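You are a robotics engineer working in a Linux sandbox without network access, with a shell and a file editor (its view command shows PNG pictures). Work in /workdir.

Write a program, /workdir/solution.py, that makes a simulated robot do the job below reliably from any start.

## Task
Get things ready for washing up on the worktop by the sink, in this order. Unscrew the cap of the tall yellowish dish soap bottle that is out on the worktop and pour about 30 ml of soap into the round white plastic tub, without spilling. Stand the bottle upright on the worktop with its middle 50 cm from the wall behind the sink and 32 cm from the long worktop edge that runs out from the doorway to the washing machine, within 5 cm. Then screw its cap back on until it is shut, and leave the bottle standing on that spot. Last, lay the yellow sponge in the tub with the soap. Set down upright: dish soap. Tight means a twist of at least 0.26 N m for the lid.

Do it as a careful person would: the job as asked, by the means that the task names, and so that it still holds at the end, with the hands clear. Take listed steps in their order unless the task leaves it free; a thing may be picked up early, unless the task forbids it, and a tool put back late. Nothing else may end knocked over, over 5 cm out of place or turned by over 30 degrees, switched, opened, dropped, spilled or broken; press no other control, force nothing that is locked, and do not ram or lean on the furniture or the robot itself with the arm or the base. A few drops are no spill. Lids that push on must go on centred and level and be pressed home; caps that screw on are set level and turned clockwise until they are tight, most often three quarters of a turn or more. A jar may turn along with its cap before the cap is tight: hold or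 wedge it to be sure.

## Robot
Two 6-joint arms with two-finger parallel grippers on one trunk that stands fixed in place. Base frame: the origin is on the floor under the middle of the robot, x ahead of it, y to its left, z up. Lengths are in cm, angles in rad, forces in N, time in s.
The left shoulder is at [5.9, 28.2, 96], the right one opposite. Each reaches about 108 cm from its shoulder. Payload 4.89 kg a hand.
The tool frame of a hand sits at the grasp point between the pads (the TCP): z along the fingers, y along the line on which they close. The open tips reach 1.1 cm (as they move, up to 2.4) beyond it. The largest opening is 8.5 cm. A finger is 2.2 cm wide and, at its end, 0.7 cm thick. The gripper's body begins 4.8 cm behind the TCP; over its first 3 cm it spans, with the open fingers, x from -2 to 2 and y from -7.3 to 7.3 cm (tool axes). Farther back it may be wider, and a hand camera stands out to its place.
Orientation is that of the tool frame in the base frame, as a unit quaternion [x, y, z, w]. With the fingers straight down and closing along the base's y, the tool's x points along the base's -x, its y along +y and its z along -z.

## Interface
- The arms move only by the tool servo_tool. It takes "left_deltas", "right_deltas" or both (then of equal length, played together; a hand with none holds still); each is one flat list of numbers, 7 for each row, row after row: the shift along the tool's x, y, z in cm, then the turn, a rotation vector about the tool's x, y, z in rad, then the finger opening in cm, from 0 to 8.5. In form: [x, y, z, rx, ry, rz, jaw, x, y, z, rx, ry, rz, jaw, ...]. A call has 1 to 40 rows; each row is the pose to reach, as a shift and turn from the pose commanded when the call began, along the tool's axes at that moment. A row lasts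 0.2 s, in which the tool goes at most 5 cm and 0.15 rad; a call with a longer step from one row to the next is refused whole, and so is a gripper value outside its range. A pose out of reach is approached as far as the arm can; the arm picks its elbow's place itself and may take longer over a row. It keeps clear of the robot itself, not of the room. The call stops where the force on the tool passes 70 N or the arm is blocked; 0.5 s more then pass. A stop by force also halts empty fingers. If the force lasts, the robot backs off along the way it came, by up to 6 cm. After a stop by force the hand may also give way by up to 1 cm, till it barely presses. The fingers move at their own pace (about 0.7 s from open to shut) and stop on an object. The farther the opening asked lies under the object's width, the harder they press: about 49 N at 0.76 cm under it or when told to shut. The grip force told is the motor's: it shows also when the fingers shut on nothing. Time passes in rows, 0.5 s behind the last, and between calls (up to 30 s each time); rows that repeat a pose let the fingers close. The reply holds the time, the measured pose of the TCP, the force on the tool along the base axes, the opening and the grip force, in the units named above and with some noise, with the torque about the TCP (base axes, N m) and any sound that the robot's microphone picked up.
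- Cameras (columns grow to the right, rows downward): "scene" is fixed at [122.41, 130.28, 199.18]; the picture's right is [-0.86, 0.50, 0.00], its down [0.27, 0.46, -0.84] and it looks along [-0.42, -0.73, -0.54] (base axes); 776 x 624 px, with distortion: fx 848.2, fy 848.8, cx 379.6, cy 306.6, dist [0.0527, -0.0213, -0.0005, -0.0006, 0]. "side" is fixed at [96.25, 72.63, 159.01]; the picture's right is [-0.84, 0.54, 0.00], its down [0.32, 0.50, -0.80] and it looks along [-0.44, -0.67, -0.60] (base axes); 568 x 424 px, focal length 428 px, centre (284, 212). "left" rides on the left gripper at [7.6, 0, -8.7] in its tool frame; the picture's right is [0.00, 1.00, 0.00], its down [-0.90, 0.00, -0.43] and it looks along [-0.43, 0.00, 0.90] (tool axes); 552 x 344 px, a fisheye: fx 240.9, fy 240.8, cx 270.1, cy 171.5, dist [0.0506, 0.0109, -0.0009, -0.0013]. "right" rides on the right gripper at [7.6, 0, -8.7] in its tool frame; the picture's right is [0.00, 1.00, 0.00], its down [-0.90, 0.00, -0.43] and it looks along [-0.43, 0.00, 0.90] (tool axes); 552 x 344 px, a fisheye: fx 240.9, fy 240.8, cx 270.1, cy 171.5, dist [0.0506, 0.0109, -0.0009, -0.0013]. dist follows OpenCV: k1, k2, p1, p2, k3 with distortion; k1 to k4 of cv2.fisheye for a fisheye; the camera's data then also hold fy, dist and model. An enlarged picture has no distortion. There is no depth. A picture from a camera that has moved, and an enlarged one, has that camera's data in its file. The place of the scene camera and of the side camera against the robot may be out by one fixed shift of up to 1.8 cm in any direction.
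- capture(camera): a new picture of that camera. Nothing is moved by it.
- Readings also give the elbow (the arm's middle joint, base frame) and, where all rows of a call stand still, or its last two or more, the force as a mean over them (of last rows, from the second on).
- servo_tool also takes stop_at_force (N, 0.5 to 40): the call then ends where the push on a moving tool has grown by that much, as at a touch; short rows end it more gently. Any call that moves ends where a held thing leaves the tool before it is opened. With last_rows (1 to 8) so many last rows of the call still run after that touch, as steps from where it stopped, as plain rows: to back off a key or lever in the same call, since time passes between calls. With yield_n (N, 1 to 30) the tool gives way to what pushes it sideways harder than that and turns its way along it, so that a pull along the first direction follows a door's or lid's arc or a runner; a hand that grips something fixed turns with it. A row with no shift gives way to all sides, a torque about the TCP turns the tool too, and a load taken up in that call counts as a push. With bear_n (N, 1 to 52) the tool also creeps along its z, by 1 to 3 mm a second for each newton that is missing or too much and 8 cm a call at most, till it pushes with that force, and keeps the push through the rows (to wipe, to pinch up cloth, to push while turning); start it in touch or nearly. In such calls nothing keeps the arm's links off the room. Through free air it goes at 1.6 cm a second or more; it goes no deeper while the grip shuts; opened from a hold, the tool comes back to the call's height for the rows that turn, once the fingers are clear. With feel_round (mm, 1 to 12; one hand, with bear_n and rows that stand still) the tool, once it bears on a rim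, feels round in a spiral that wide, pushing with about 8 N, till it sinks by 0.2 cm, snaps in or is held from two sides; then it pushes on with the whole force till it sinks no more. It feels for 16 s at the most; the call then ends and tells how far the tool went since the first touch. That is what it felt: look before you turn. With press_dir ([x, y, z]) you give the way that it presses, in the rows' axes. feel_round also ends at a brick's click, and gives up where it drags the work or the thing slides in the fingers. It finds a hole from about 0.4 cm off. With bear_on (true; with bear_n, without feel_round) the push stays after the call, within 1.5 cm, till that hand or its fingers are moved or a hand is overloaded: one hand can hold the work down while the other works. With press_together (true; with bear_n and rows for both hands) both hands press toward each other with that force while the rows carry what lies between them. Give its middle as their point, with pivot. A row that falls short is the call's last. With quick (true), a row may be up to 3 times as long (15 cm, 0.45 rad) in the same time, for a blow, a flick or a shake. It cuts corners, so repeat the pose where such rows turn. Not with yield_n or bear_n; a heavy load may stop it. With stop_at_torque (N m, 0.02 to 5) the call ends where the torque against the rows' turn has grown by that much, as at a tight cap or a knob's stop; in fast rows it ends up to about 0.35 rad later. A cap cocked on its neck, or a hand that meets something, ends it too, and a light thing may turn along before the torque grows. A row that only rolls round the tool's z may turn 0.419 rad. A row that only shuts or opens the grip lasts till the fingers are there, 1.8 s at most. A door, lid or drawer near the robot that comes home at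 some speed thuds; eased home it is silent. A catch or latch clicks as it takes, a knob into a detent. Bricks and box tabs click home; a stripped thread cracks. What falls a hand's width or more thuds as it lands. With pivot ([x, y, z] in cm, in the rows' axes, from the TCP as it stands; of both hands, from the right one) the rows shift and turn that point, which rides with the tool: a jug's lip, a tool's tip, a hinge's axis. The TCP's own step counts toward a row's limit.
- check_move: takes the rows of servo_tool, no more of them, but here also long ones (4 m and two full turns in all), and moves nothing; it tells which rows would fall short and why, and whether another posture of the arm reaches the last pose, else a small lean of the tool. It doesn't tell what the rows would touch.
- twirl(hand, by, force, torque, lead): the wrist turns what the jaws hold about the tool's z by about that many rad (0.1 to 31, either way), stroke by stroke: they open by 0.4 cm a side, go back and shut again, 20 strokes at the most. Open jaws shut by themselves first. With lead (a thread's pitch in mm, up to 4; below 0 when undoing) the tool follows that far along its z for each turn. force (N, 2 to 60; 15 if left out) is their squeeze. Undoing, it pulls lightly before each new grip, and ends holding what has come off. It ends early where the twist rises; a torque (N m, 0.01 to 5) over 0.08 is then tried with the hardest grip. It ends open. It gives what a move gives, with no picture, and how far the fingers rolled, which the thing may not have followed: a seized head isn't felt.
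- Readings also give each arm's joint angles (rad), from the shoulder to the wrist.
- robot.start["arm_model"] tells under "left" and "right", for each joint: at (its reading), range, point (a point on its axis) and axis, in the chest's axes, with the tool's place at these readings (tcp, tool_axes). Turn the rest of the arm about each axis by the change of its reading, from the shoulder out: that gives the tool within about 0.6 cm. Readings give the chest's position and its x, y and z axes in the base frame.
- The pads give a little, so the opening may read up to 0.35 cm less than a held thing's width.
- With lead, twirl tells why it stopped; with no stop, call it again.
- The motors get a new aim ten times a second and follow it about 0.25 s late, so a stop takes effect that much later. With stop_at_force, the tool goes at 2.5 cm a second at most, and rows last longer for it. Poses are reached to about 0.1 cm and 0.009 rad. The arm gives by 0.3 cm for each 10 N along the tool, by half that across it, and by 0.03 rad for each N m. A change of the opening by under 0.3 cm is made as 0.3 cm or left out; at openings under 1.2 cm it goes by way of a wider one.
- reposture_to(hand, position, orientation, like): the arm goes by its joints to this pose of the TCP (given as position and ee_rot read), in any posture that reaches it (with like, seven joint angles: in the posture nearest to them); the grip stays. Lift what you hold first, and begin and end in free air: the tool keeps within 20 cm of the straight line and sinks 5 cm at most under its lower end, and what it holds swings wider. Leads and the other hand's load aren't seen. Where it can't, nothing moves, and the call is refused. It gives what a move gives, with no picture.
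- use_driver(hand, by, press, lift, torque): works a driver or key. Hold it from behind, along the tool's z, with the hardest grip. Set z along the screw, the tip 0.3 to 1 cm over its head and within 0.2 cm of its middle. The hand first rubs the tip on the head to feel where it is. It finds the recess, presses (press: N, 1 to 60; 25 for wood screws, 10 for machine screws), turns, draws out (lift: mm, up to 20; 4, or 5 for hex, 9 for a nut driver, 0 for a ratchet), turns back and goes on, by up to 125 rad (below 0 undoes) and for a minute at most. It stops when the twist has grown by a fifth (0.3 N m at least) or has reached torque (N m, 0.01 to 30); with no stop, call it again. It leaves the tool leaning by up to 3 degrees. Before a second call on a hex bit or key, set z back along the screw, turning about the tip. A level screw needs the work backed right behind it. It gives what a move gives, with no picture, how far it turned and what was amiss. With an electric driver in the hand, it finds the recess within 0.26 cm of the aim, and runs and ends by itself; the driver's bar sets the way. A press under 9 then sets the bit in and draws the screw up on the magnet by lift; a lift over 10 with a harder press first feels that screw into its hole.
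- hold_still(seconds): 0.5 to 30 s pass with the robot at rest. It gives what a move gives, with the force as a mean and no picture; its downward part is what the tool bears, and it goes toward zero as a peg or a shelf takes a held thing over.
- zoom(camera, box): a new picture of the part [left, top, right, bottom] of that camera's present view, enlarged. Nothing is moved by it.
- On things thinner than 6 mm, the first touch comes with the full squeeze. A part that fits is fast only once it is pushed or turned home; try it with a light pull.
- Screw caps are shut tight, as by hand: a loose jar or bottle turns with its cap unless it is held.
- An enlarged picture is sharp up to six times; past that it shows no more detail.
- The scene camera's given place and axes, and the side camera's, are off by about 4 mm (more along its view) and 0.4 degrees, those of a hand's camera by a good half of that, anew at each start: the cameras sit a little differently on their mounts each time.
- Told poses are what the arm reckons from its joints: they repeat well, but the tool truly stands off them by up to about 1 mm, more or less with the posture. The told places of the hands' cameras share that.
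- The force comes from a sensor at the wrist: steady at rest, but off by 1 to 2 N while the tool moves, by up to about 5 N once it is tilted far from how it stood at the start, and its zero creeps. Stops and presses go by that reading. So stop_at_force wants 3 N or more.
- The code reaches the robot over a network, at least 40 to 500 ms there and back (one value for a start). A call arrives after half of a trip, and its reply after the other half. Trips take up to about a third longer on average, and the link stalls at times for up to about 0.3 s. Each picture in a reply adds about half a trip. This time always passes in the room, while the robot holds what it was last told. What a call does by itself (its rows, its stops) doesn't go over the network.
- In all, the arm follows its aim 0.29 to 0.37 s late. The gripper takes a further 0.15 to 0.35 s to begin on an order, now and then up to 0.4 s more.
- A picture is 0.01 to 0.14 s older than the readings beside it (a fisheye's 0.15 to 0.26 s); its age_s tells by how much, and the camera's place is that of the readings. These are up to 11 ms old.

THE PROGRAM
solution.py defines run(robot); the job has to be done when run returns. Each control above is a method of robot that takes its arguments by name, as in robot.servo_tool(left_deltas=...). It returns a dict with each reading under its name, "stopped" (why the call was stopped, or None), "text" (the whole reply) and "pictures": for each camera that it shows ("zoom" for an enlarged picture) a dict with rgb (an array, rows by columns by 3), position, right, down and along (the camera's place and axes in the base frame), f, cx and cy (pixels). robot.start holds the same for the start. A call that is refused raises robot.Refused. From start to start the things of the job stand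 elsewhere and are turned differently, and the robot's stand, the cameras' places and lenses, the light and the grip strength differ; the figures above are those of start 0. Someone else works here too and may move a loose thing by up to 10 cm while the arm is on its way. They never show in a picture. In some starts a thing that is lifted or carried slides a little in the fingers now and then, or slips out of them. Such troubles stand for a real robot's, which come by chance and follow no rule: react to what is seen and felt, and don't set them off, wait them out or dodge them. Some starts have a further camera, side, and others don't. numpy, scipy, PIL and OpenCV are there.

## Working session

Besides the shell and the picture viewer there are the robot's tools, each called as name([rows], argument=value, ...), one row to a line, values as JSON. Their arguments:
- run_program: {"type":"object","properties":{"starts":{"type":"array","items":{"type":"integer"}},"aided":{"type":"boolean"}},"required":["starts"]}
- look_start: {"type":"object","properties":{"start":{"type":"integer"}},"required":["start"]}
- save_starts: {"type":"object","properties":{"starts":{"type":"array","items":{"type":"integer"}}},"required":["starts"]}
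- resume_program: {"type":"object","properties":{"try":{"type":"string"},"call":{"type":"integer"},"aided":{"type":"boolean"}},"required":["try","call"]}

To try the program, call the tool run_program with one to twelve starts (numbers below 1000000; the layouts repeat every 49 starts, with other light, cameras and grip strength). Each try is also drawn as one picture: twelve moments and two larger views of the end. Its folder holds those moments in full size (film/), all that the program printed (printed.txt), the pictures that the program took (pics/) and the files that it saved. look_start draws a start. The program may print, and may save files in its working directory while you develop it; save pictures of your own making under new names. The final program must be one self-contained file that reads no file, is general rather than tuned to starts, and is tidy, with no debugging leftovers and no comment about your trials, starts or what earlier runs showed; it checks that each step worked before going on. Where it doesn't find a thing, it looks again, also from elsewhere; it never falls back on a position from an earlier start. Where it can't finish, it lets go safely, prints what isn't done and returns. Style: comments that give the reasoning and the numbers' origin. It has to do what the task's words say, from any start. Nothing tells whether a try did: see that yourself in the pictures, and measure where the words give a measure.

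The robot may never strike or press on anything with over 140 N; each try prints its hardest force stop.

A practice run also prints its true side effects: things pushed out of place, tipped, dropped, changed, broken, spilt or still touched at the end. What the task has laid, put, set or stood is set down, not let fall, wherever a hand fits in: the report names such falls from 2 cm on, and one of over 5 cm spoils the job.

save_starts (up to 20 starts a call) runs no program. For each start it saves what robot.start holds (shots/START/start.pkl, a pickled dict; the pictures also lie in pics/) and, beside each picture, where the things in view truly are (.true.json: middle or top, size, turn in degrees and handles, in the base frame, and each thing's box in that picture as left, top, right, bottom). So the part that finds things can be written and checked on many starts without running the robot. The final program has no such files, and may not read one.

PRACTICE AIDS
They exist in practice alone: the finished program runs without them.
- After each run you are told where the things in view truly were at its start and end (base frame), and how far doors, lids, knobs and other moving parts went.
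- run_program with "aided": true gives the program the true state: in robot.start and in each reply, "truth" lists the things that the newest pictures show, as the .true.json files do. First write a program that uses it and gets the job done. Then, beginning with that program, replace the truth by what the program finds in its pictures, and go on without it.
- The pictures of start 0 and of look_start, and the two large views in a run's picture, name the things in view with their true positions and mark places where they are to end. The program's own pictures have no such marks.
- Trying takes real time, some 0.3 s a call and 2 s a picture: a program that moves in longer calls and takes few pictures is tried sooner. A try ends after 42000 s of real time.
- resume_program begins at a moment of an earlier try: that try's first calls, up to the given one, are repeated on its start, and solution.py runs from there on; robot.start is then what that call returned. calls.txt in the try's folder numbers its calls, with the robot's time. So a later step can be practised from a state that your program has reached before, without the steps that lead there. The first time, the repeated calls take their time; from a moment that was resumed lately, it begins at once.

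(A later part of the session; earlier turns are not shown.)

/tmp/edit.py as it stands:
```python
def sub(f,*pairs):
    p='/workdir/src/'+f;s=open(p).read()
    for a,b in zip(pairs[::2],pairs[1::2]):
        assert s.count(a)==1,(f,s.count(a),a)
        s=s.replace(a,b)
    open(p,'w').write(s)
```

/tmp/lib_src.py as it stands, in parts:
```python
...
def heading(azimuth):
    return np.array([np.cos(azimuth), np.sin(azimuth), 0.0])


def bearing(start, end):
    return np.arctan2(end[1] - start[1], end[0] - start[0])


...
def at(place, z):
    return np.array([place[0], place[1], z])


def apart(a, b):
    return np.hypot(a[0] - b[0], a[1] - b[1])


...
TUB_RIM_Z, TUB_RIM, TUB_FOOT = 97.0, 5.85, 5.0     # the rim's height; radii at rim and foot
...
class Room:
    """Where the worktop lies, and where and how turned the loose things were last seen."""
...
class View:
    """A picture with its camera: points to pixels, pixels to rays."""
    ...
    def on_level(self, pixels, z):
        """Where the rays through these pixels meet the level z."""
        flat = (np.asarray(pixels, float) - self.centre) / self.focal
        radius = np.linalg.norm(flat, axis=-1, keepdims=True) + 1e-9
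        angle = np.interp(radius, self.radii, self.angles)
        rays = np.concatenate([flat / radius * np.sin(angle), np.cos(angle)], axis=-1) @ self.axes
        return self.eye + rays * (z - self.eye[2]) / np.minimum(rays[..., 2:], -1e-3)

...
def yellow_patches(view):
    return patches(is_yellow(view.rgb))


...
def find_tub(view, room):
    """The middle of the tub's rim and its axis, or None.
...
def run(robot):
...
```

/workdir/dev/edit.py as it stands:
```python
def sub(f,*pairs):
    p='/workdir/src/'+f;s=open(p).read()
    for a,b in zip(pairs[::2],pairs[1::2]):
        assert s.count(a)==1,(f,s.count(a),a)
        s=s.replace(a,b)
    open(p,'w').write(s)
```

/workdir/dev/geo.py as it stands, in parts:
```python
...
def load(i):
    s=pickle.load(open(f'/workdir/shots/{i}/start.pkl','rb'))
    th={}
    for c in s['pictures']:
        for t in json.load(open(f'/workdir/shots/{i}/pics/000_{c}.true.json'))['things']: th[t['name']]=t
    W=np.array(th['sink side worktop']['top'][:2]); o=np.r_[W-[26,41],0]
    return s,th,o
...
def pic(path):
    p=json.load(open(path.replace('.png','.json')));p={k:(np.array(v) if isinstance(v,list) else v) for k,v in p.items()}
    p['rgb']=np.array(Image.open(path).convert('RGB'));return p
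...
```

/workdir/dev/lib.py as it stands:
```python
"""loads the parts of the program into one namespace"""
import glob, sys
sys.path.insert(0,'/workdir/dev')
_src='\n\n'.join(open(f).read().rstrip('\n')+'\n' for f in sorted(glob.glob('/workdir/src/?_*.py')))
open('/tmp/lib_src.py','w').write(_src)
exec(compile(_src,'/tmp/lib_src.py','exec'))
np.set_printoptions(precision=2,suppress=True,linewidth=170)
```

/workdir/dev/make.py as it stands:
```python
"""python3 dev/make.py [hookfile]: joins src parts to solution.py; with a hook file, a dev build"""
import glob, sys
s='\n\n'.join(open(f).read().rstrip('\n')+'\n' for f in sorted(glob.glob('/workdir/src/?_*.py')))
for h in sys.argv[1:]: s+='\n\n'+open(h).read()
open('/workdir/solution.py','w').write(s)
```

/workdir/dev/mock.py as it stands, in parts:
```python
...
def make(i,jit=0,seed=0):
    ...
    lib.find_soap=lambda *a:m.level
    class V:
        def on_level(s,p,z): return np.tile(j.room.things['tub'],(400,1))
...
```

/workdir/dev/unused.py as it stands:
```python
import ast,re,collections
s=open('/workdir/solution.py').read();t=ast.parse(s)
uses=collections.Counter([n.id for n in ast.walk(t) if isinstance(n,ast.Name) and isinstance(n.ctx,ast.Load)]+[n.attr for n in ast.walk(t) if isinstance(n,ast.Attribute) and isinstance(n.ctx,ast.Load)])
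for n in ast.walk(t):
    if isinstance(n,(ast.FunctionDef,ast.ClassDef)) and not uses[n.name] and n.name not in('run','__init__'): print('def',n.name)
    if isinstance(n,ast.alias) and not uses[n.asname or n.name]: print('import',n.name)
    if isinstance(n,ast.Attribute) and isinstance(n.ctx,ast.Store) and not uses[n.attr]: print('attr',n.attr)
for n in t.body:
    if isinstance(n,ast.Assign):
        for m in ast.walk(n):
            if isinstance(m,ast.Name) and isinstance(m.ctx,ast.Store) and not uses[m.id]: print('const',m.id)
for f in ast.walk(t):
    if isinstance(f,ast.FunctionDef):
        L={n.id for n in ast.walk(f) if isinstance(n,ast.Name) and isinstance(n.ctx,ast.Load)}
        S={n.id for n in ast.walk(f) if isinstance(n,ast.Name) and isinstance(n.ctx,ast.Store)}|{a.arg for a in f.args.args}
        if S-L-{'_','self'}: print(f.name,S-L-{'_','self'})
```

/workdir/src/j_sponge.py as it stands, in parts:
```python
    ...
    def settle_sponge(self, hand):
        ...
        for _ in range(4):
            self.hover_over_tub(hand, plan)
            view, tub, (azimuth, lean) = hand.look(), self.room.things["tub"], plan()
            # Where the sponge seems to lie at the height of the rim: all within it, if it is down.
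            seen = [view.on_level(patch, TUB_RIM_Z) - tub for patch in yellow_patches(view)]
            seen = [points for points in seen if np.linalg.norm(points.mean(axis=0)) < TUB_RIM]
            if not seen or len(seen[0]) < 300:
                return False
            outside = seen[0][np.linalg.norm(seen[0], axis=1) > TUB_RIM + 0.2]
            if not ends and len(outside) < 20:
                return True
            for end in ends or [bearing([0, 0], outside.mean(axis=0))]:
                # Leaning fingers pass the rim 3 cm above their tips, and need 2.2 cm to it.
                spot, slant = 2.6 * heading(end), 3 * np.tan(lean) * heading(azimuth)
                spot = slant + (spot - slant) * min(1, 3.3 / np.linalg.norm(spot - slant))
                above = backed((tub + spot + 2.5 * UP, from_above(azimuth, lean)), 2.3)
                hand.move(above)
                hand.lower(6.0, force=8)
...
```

View /tmp/settle.png

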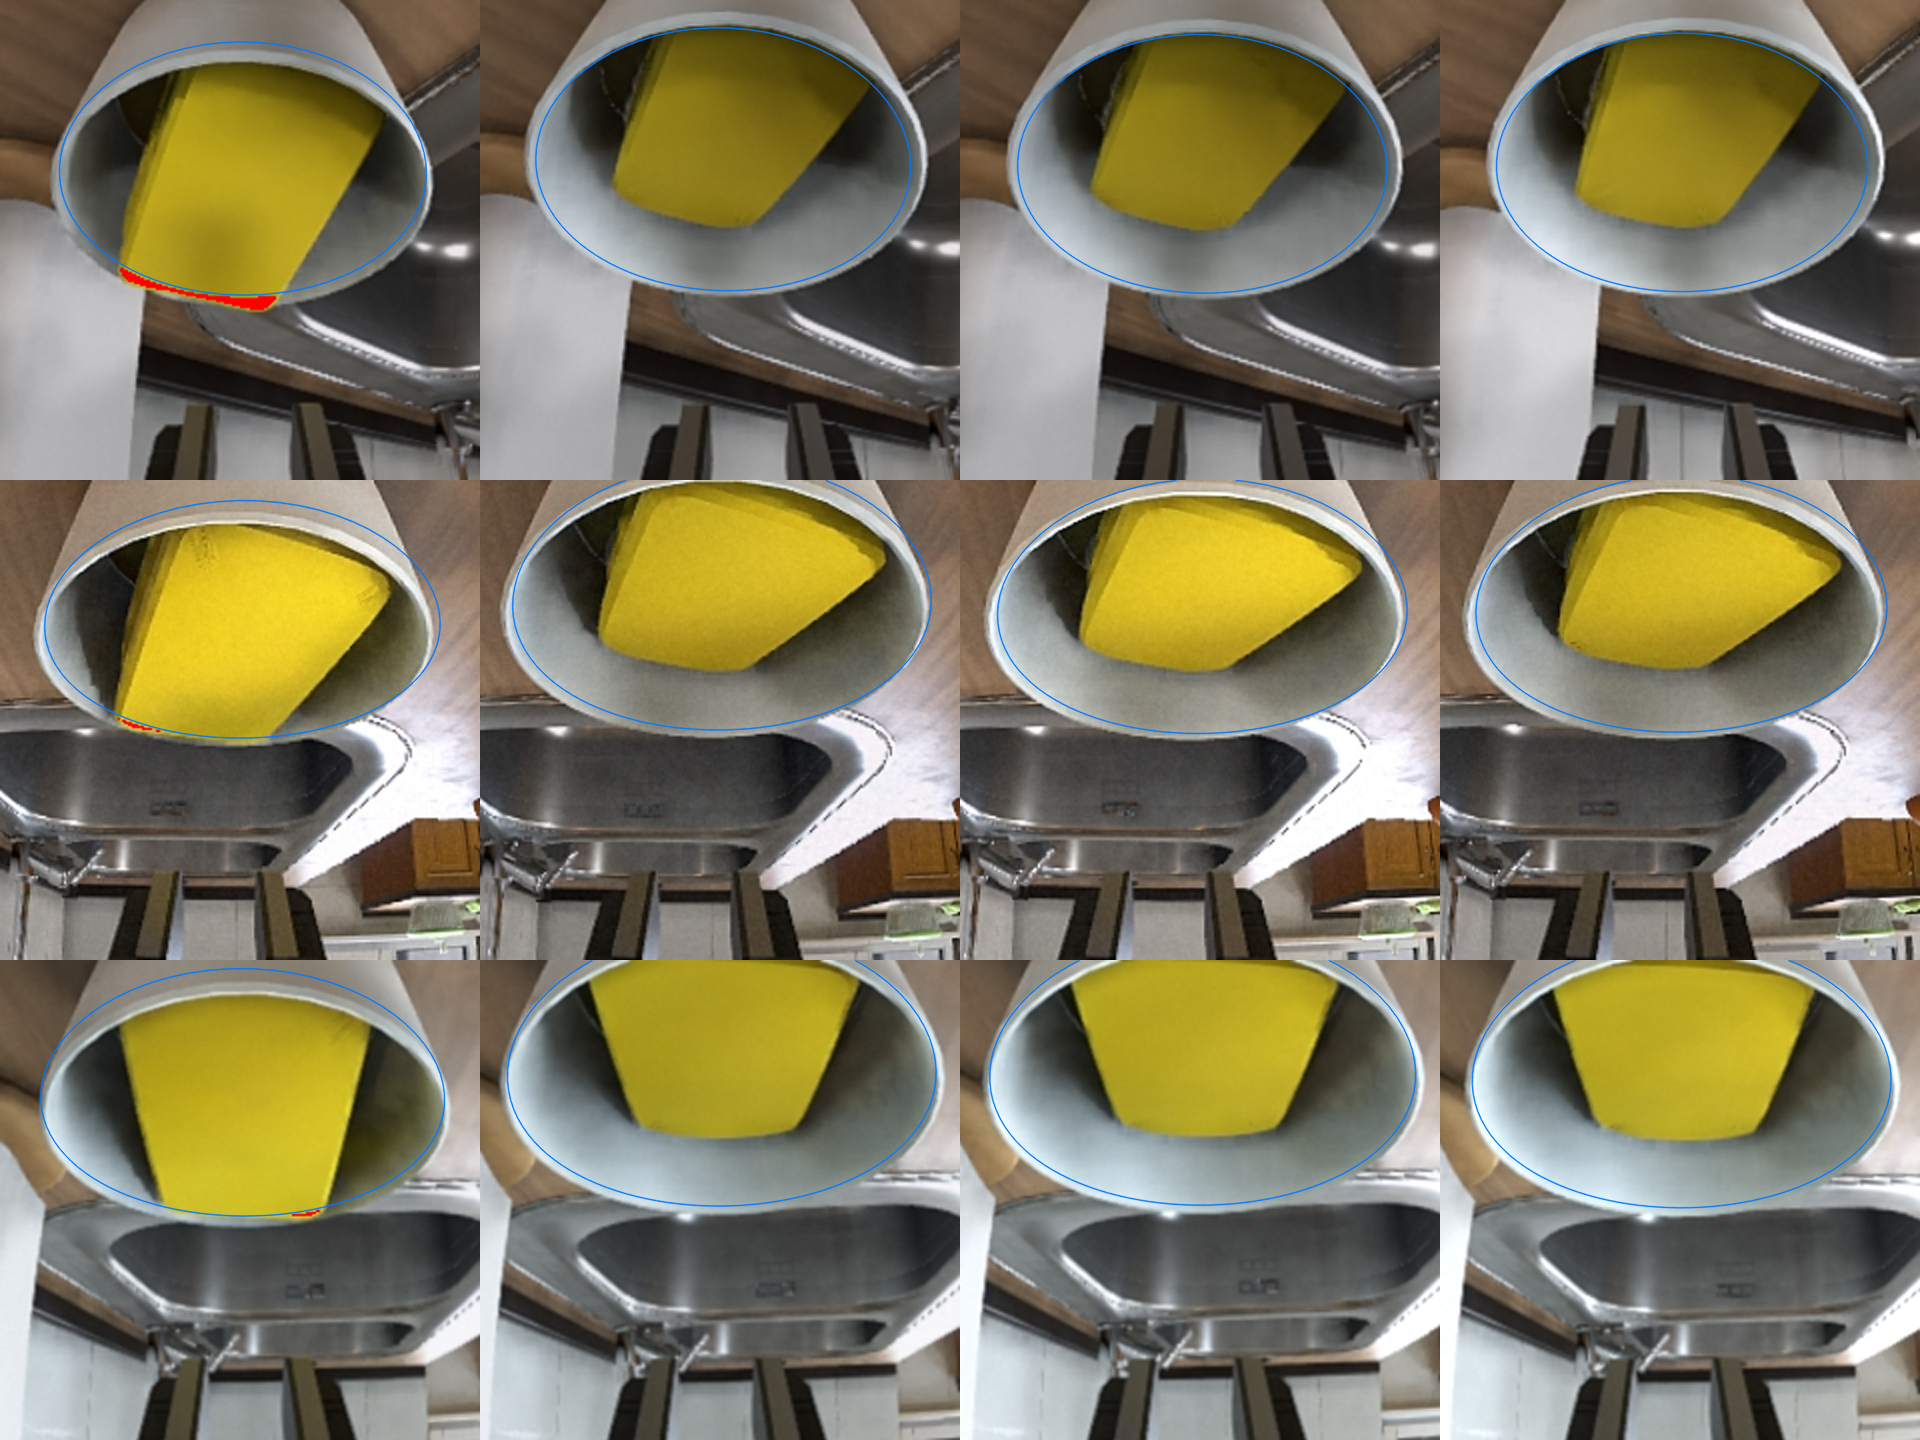

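```bash
cd /workdir; cat > dev/t_settle2.py <<'E'
"""replays the tub estimate and the in-tub check on the (zoom, picture) pairs over the tub, in all runs"""
import sys; sys.path.insert(0,'/workdir/dev')
import lib; from lib import *
import geo, glob, re, os, pickle
from multiprocessing import Pool
def one(run):
    s=int(run.split('start')[1]);st,th,o=geo.load(s%49);room=Room(o,0.);t0=at(th['food tub']['centre'],97);room.things['tub']=t0.copy();out=[]
    for f in sorted(glob.glob(run+'/pics/*_left.png')+glob.glob(run+'/pics/*_right.png')):
        n=int(os.path.basename(f)[:3]);z=f'{run}/pics/{n-1:03}_zoom.png'
        if n<100 or not os.path.exists(z): continue
        p=geo.pic(f);v=View(p)
        if apart(v.eye,t0)>16 or v.eye[2]>112: continue
        r=find_tub(View(geo.pic(z)),room)
        if not r: continue
        t=room.things['tub']=r[0]
        seen=[v.on_level(q,97)-t for q in yellow_patches(v)];seen=[x for x in seen if np.linalg.norm(x.mean(0))<TUB_RIM]
        if seen: out.append((s,n,t-t0,v.eye-t,seen[0].astype(np.float32)))
    return out
if __name__=='__main__':
    R=[x for r in Pool(2).map(one,sorted(sum((glob.glob('/workdir/runs/'+a) for a in sys.argv[1:]),[])),1) for x in r]
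    pickle.dump(R,open('/tmp/settle2.pkl','wb'))
    for s,n,d,e,pts in R:
        r=np.linalg.norm(pts,axis=1);near=pts[:,:2]@e[:2]>0;out=r>TUB_RIM+.2
        print(s,n,'est-start',d[:2],'px',len(pts),'out near/far',(out&near).sum(),(out&~near).sum(),'rmax near/far %.2f %.2f'%(r[near].max(initial=0),r[~near].max(initial=0)))
E
export OMP_NUM_THREADS=1; time python3 dev/t_settle2.py '047_*' '045_*'
```

```text
1005 192 est-start [-0.4 -0.2] px 9971 out near/far 0 0 rmax near/far 5.70 5.15
1005 202 est-start [-0.5  0.2] px 7058 out near/far 0 0 rmax near/far 5.70 2.79
2020 196 est-start [0.1 0.2] px 10486 out near/far 0 0 rmax near/far 5.63 4.95
2020 206 est-start [0.  0.4] px 7543 out near/far 0 0 rmax near/far 5.68 2.37
44 196 est-start [ 0.  -0.1] px 11299 out near/far 0 0 rmax near/far 6.02 4.60
44 206 est-start [-0.2  0. ] px 8821 out near/far 0 0 rmax near/far 6.00 1.15
45 197 est-start [-1.2 -0.2] px 11817 out near/far 0 0 rmax near/far 5.63 4.97
45 207 est-start [-1.2 -0.3] px 7694 out near/far 0 0 rmax near/far 5.81 1.54
47 185 est-start [0.2 0. ] px 17569 out near/far 0 7686 rmax near/far 5.37 22.18
48 183 est-start [ 0.4 -0.3] px 11367 out near/far 18 0 rmax near/far 6.10 5.01
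48 194 est-start [ 0.4 -0.3] px 8570 out near/far 225 0 rmax near/far 6.26 1.33
48 200 est-start [ 0.1 -0.4] px 8654 out near/far 2 0 rmax near/far 6.06 1.88
4910 196 est-start [ 0.4 -0.5] px 11206 out near/far 188 0 rmax near/far 6.29 5.70
4910 206 est-start [ 0.6 -0.3] px 9389 out near/far 1057 0 rmax near/far 6.64 0.00
4910 213 est-start [ 0.5 -0.2] px 9150 out near/far 843 0 rmax near/far 6.52 0.00
4910 219 est-start [ 0.6 -0.3] px 8994 out near/far 1247 0 rmax near/far 6.63 0.00
4911 197 est-start [-0.3 -0.3] px 10415 out near/far 0 0 rmax near/far 5.67 4.70
4911 207 est-start [-0.3 -0.1] px 7904 out near/far 0 0 rmax near/far 5.70 2.56
4915 192 est-start [-0.4  0.3] px 7523 out near/far 0 0 rmax near/far 5.69 3.07
4920 195 est-start [-0.3  0.2] px 11134 out near/far 0 0 rmax near/far 5.78 4.95
4920 205 est-start [-0.5  0.1] px 7838 out near/far 0 0 rmax near/far 5.80 2.48
4923 198 est-start [0.4 0.5] px 11321 out near/far 0 134 rmax near/far 6.05 6.69
4923 209 est-start [-0.3  0.2] px 8905 out near/far 545 0 rmax near/far 6.33 2.51
4923 215 est-start [-0.3  0.1] px 8581 out near/far 637 0 rmax near/far 6.41 2.27
4923 222 est-start [-0.3  0.2] px 8450 out near/far 489 0 rmax near/far 6.32 2.47
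4942 195 est-start [0.  0.1] px 10703 out near/far 0 0 rmax near/far 5.60 4.88
4942 205 est-start [-0.3  0. ] px 7629 out near/far 0 0 rmax near/far 5.54 2.43
4945 198 est-start [-0.7  0.1] px 9026 out near/far 0 0 rmax near/far 5.64 3.45
4945 208 est-start [ 0.2 -0.1] px 5774 out near/far 0 0 rmax near/far 5.59 2.57
4948 180 est-start [ 1.1 -0.3] px 11158 out near/far 618 0 rmax near/far 6.36 5.21
4948 191 est-start [ 0.8 -0.6] px 9986 out near/far 605 0 rmax near/far 6.38 1.98
4948 197 est-start [ 0.6 -0.7] px 9136 out near/far 242 0 rmax near/far 6.27 1.65
4948 204 est-start [ 0.8 -0.6] px 9193 out near/far 607 0 rmax near/far 6.38 1.23
4991 195 est-start [-0.3  0.1] px 10699 out near/far 0 0 rmax near/far 5.73 5.29
4991 205 est-start [-0.4  0. ] px 7431 out near/far 0 0 rmax near/far 5.86 2.33
real	0m12.298s
user	0m20.543s
sys	0m1.647s
```

```bash
cd /workdir; python3 - <<'E'
import sys; sys.path.insert(0,'dev')
from edit import sub
sub('j_sponge.py',
'''            outside = seen[0][np.linalg.norm(seen[0], axis=1) > TUB_RIM + 0.2]
''',
'''            # The near rim cuts off its outline, and the tub's place is sure to only 1 cm along
            # the view. So the circle that it has to lie in is drawn nearer and a little wider.
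            nearer = heading(bearing(tub, view.eye))
            outside = seen[0][np.linalg.norm(seen[0] - nearer, axis=1) > TUB_RIM + 0.7]
''')
E
sed -i 's/if apart(v.eye,t0)>16 or v.eye\[2\]>112: continue/if apart(v.eye,t0)>17 or v.eye[2]>120: continue/' dev/t_settle2.py
export OMP_NUM_THREADS=1; ls runs | cut -c1-3 | uniq -c | tail -16 | tr '\n' ' '; echo; time python3 dev/t_settle2.py '047_*' '045_*' '044_*' '043_*' '042_*' '041_*' '040_*' '03[3-9]_*' > /tmp/s2.txt; python3 - <<'E'
import pickle,numpy as np,itertools
R=pickle.load(open('/tmp/settle2.pkl','rb'));T=5.85;worst=[]
for s,g in itertools.groupby(R,key=lambda r:r[0]):
    row=[]
    for _,n,d,e,p in g:
        u=np.r_[e[:2]/np.linalg.norm(e[:2]),0];r0=np.linalg.norm(p,axis=1);r1=np.linalg.norm(p-u,axis=1)
        row.append(f'#{n} h{e[2]:.0f} old {(r0>T+.2).sum():4} new {(r1>T+.7).sum():4} ({np.sort(r1)[-20]:.1f})')
    worst.append((np.sort(r1)[-20],s));print(s,' | '.join(row))
print(sorted(worst)[-8:],len(worst))
E
```

```text
      1 031       1 032       1 033      12 034      12 035      12 036      12 037      12 038      12 039       1 040      12 041       8 042       8 043       5 044      12 045      12 047 
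359 #177 h15 old 8396 new 8765 (24.0) | #188 h18 old    0 new    0 (5.9) | #198 h18 old    0 new    0 (4.4)
360 #185 h16 old 6414 new 6821 (19.6) | #196 h18 old    0 new    0 (4.9) | #206 h18 old    0 new    0 (4.5)
362 #191 h18 old    0 new    0 (5.3) | #202 h18 old    0 new    0 (4.2)
367 #191 h18 old    0 new    0 (5.9) | #201 h18 old    0 new    0 (4.4)
369 #174 h18 old    0 new   72 (6.8) | #184 h18 old    0 new    0 (4.5)
371 #205 h18 old    0 new    0 (5.7) | #215 h18 old    0 new    0 (4.4)
373 #199 h18 old    0 new   38 (6.6) | #209 h18 old    0 new    0 (4.5)
374 #226 h14 old 8522 new 8859 (24.2) | #237 h18 old    0 new    0 (5.8) | #247 h18 old    0 new    0 (4.3)
375 #192 h18 old    0 new    0 (6.2) | #202 h18 old    0 new    0 (4.3)
376 #178 h15 old 7867 new 8219 (23.7) | #189 h18 old    0 new    0 (5.8) | #199 h18 old    0 new    0 (4.4)
377 #178 h16 old 6587 new 6903 (19.5) | #189 h18 old    0 new    0 (5.6) | #199 h18 old    0 new    0 (4.3)
378 #189 h18 old    0 new    0 (5.8) | #199 h18 old    0 new    0 (4.3)
396 #190 h18 old    0 new   24 (6.6) | #200 h18 old    0 new    0 (4.4)
400 #191 h18 old    0 new    0 (5.9) | #201 h18 old    0 new    0 (4.3)
405 #191 h18 old    0 new    0 (6.1) | #201 h18 old    0 new    0 (4.5)
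408 #192 h18 old    0 new    0 (6.1) | #202 h18 old    0 new    0 (4.3)
409 #180 h16 old 7272 new 7647 (20.8) | #191 h18 old    0 new    0 (5.9) | #201 h18 old    0 new    0 (4.5)
419 #181 h16 old 6122 new 6514 (19.0) | #194 h18 old    0 new    0 (4.9) | #204 h18 old    0 new    0 (4.4)
420 #181 h15 old 8041 new 8364 (23.4) | #192 h18 old    0 new    0 (5.8) | #202 h18 old    0 new    0 (4.4)
421 #203 h18 old    0 new    0 (5.8) | #213 h18 old    0 new    0 (4.3)
422 #193 h18 old    0 new    0 (5.8) | #203 h18 old    0 new    0 (4.3)
423 #194 h18 old    0 new    0 (5.7) | #204 h18 old    0 new    0 (4.3)
429 #192 h18 old    0 new    0 (5.9) | #202 h18 old    0 new    0 (4.4)
452 #188 h10 old   86 new  302 (7.2) | #198 h10 old    0 new    0 (4.9)
419 #182 h16 old 6039 new 6422 (18.9)
369 #180 h18 old    7 new  100 (7.0) | #190 h18 old    0 new    0 (4.5)
419 #184 h16 old 6185 new 6550 (19.2) | #195 h18 old    0 new    0 (5.8) | #205 h18 old    0 new    0 (4.3)
421 #208 h18 old    0 new    0 (5.8) | #219 h18 old    0 new    0 (4.2)
429 #210 h18 old    0 new    4 (6.4) | #220 h18 old    0 new    0 (4.4)
490 #195 h16 old 6203 new 6574 (19.3) | #206 h18 old    0 new    0 (5.8) | #216 h18 old    0 new    0 (4.4)
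493 #184 h16 old 6606 new 7027 (19.6) | #195 h18 old    0 new    0 (6.1) | #205 h18 old    0 new    0 (4.6)
497 #190 h16 old 6693 new 7094 (19.8) | #201 h18 old    0 new    0 (5.8) | #211 h18 old    0 new    0 (4.3)
501 #217 h11 old    0 new    0 (5.3) | #227 h10 old    0 new    0 (4.7)
505 #169 h16 old 6528 new 6938 (19.6) | #181 h10 old    0 new   14 (6.5) | #191 h11 old    0 new    0 (4.8)
513 #199 h10 old    0 new    2 (6.4) | #209 h10 old    0 new    0 (4.5)
520 #196 h18 old    0 new    0 (6.0) | #206 h18 old    0 new    0 (4.5)
526 #169 h16 old 6886 new 7252 (19.8) | #180 h18 old    0 new    2 (6.4) | #191 h18 old    0 new    0 (4.4)
541 #222 h13 old    0 new    0 (5.8) | #232 h13 old    0 new    0 (4.7)
544 #208 h18 old    0 new    0 (5.8) | #218 h18 old    0 new    0 (4.4)
548 #183 h16 old 7049 new 7463 (20.8) | #194 h18 old    0 new    0 (6.0) | #204 h18 old    0 new    0 (4.3)
551 #212 h16 old 6716 new 7122 (19.9) | #223 h18 old    0 new    0 (5.7) | #233 h18 old    0 new    0 (4.4)
556 #199 h16 old 7359 new 7783 (20.7) | #210 h18 old    0 new    0 (5.8) | #220 h18 old    0 new    0 (4.4)
560 #210 h13 old    0 new    0 (6.1) | #220 h13 old    0 new    0 (4.7)
565 #194 h18 old    0 new    0 (6.2) | #204 h18 old    0 new    0 (4.3)
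572 #210 h18 old    0 new    0 (6.1) | #220 h18 old    0 new    0 (4.4)
589 #214 h18 old    0 new   50 (6.6) | #224 h18 old    0 new    0 (4.8)
592 #214 h18 old    0 new    4 (6.4) | #224 h18 old    0 new    0 (4.5)
601 #212 h18 old    0 new    0 (5.9) | #222 h18 old    0 new    0 (4.4)
607 #212 h18 old    0 new    0 (6.0) | #222 h18 old    0 new    0 (4.3)
612 #241 h18 old    0 new    0 (5.9) | #251 h18 old    0 new    0 (4.4)
617 #212 h18 old    0 new    0 (5.6) | #222 h18 old    0 new    0 (4.4)
625 #211 h18 old    0 new   66 (6.7) | #221 h18 old    0 new    0 (4.8)
637 #184 h16 old 6688 new 6994 (19.5) | #195 h18 old    0 new    0 (5.6) | #205 h18 old    0 new    0 (4.4)
638 #202 h18 old    0 new    0 (6.4) | #212 h18 old    0 new    0 (4.5)
642 #195 h18 old    0 new    0 (5.6) | #205 h18 old    0 new    0 (4.3)
644 #194 h16 old 6494 new 6910 (19.4) | #205 h18 old    0 new    0 (5.9) | #215 h18 old    0 new    0 (4.4)
647 #199 h8 old    0 new    9 (6.4) | #209 h8 old    0 new    0 (4.9)
1005 #192 h13 old    0 new    0 (5.8) | #202 h13 old    0 new    0 (4.7)
2020 #196 h10 old    0 new    0 (5.7) | #206 h10 old    0 new    0 (4.7)
3071 #196 h18 old    0 new    0 (5.7) | #206 h18 old    0 new    0 (4.4)
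40 #196 h18 old    0 new    0 (6.0) | #206 h18 old    0 new    0 (4.4)
41 #187 h16 old 6976 new 7369 (19.6) | #198 h18 old    0 new    0 (5.8) | #208 h18 old    0 new    0 (4.4)
43 #182 h18 old    0 new    0 (5.9) | #192 h18 old    0 new    0 (4.3)
44 #196 h8 old    0 new    0 (5.2) | #206 h8 old    0 new    0 (5.0)
45 #197 h8 old    0 new    0 (5.7) | #207 h8 old    0 new    0 (4.9)
46 #186 h16 old 6140 new 6500 (19.0) | #197 h18 old    0 new    0 (5.8) | #207 h18 old    0 new    0 (4.4)
47 #185 h14 old 7686 new 8020 (22.9) | #196 h18 old    0 new    0 (5.9) | #206 h18 old    0 new    0 (4.4)
48 #183 h8 old   18 new    0 (5.8) | #194 h8 old  225 new    0 (5.4) | #200 h8 old    2 new    0 (5.2)
4907 #184 h16 old 5887 new 6279 (18.9) | #195 h18 old    0 new    0 (5.5) | #205 h18 old    0 new    0 (4.5)
4910 #196 h8 old  188 new    0 (6.2) | #206 h8 old 1057 new    0 (5.7) | #213 h8 old  843 new    0 (5.5) | #219 h8 old 1247 new    0 (5.6)
4911 #197 h11 old    0 new    0 (5.5) | #207 h11 old    0 new    0 (4.8)
4915 #170 h16 old 6656 new 7044 (19.6) | #192 h13 old    0 new    0 (4.7)
4920 #195 h8 old    0 new    0 (5.7) | #205 h11 old    0 new    0 (4.9)
4923 #198 h10 old  134 new  291 (7.3) | #209 h10 old  545 new    0 (5.4) | #215 h10 old  637 new    0 (5.5) | #222 h10 old  489 new    0 (5.4)
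4930 #197 h18 old    0 new    0 (6.4) | #207 h18 old    0 new    0 (4.6)
4940 #198 h18 old    0 new    0 (5.8) | #208 h17 old    0 new    0 (4.3)
4942 #195 h11 old    0 new    0 (5.4) | #205 h11 old    0 new    0 (4.6)
4945 #198 h10 old    0 new    0 (4.8) | #208 h12 old    0 new    0 (4.7)
4948 #180 h8 old  618 new    0 (5.8) | #191 h8 old  605 new    0 (5.6) | #197 h8 old  242 new    0 (5.5) | #204 h8 old  607 new    0 (5.6)
4991 #195 h11 old    0 new    0 (5.9) | #205 h11 old    0 new    0 (4.9)
[(np.float64(4.906583498152441), 647), (np.float64(4.930808602064932), 4991), (np.float64(5.04143382871611), 44), (np.float64(5.190089773890856), 48), (np.float64(5.418269817782593), 4923), (np.float64(5.552514568478437), 4948), (np.float64(5.636682311344729), 4910), (np.float64(18.900852440718015), 419)] 80
real	0m54.913s
user	1m35.041s
sys	0m8.821s
```

```bash
cd /workdir; python3 dev/make.py; python3 dev/unused.py; awk 'length>100{print FILENAME": "FNR}' solution.py; grep -n "def hand_for_sponge" -B16 -A18 solution.py; grep -n "def settle_sponge" -A36 solution.py; export OMP_NUM_THREADS=1; sed -i 's/^    class V:$/    class V:\n        eye=np.zeros(3)/' dev/mock.py; python3 dev/mock.py 42 43 & python3 dev/mock.py 23 24; wait; cp solution.py dev/bak/solution_048.py; rm -rf dev/bak/src_048; cp -r src dev/bak/src_048; md5sum solution.py
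```

```text
1609-                for lean in leans for other in around]
1610-
1611-    def sponge_options(self, hand):
1612-        """Options of (azimuth, lean) for taking the sponge by its long sides to the tub."""
1613-        options = []
1614-        for azimuth in self.room.turns["sponge"] + rad([0, 180]):
1615-            for lean in SPONGE_LEANS:
1616-                taking = self.sponge_room(hand, "sponge", azimuth, lean)
1617-                if taking > 0:
1618-                    options += [(min(taking, gap), cost, (azimuth, lean))
1619-                                for gap, cost, _ in self.tub_options(hand, [lean], azimuth)]
1620-        return options
1621-
1622-    def plan_sponge(self, hand):
1623-        return best_of(self.sponge_options(hand), "move the sponge")
1624-
1625:    def hand_for_sponge(self):
1626-        """The left hand, which is the farther from the door frame, unless it is short of room
1627-        and the right has more. A closer look may shift a thing by a few mm, so under 1 cm is
1628-        short."""
1629-        def spare(hand):
1630-            return max((gap for gap, _, _ in self.sponge_options(hand)), default=0)
1631-
1632-        left, right = self.left, self.right
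1633-        right.rest()
1634-        if spare(left) < 1:
1635-            left.rest()
1636-            if spare(right) > spare(left):
1637-                if right.flipped:
1638-                    right.change_wrist(flipped=False)
1639-                return right
1640-        return left
1641-
1642-    def pick_sponge(self, hand):
1643-        """Takes the sponge; returns the hand's azimuth and lean."""
1693:    def settle_sponge(self, hand):
1694-        """Presses the sponge down, whose corners catch on the tub's sloping wall; tells whether
1695-        it then lies within the tub."""
1696-        def plan():
1697-            return best_of(self.tub_options(hand, SPONGE_LEANS, length), "reach into the tub")
1698-
1699-        length = self.room.turns["sponge"]
1700-        ends = [length, length + np.pi]
1701-        hand.grip(PRESS_JAW)
1702-        for _ in range(4):
1703-            self.hover_over_tub(hand, plan)
1704-            view, tub, (azimuth, lean) = hand.look(), self.room.things["tub"], plan()
1705-            # Where the sponge seems to lie at the height of the rim: all within it, if it is down.
1706-            seen = [view.on_level(patch, TUB_RIM_Z) - tub for patch in yellow_patches(view)]
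1707-            seen = [points for points in seen if np.linalg.norm(points.mean(axis=0)) < TUB_RIM]
1708-            if not seen or len(seen[0]) < 300:
1709-                return False
1710-            # The near rim cuts off its outline, and the tub's place is sure to only 1 cm along
1711-            # the view. So the circle that it has to lie in is drawn nearer and a little wider.
1712-            nearer = heading(bearing(tub, view.eye))
1713-            outside = seen[0][np.linalg.norm(seen[0] - nearer, axis=1) > TUB_RIM + 0.7]
1714-            if not ends and len(outside) < 20:
1715-                return True
1716-            for end in ends or [bearing([0, 0], outside.mean(axis=0))]:
1717-                # Leaning fingers pass the rim 3 cm above their tips, and need 2.2 cm to it.
1718-                spot, slant = 2.6 * heading(end), 3 * np.tan(lean) * heading(azimuth)
1719-                spot = slant + (spot - slant) * min(1, 3.3 / np.linalg.norm(spot - slant))
1720-                above = backed((tub + spot + 2.5 * UP, from_above(azimuth, lean)), 2.3)
1721-                hand.move(above)
1722-                hand.lower(6.0, force=8)
1723-                hand.move(above, step=1.0)
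1724-            ends = []
1725-        return False
1726-
1727-    def lay_sponge(self):
1728-        for _ in range(TRIES):
1729-            self.search("sponge", "tub")
42  [ 43. -40.] b [32. 50.] t [42.4 29.3] 1 -0.0 ['lay_sponge', 'pick_sponge'] 322 9.3 
23  [ 38. -50.] b [32. 50.] t [47.2 27.1] 1 -0.0 ['lay_sponge', 'pick_sponge'] 333 11.3 
f69b134a5032bfe5d9f920173e28727d  solution.py
```

```bash
cd /workdir; python3 - <<'E'
import pickle,numpy as np
R=pickle.load(open('/tmp/settle2.pkl','rb'));o=[]
for s,n,d,e,p in R:
    if np.linalg.norm(p,axis=1).max()<10:
        u=np.r_[e[:2]/np.linalg.norm(e[:2]),0];o.append((round(float(np.linalg.norm(p.mean(0))),2),round(float(np.linalg.norm(p.mean(0)-u)),2),s,n,len(p)))
print(sorted(o)[-6:]);print(min(x[-1] for x in o))
E
```

```text
[(3.58, 2.6, 4948, 191, 9986), (3.62, 2.64, 48, 194, 8570), (3.69, 2.71, 4948, 204, 9193), (3.88, 2.88, 4910, 213, 9150), (3.93, 2.93, 4910, 206, 9389), (4.02, 3.02, 4910, 219, 8994)]
5774
```

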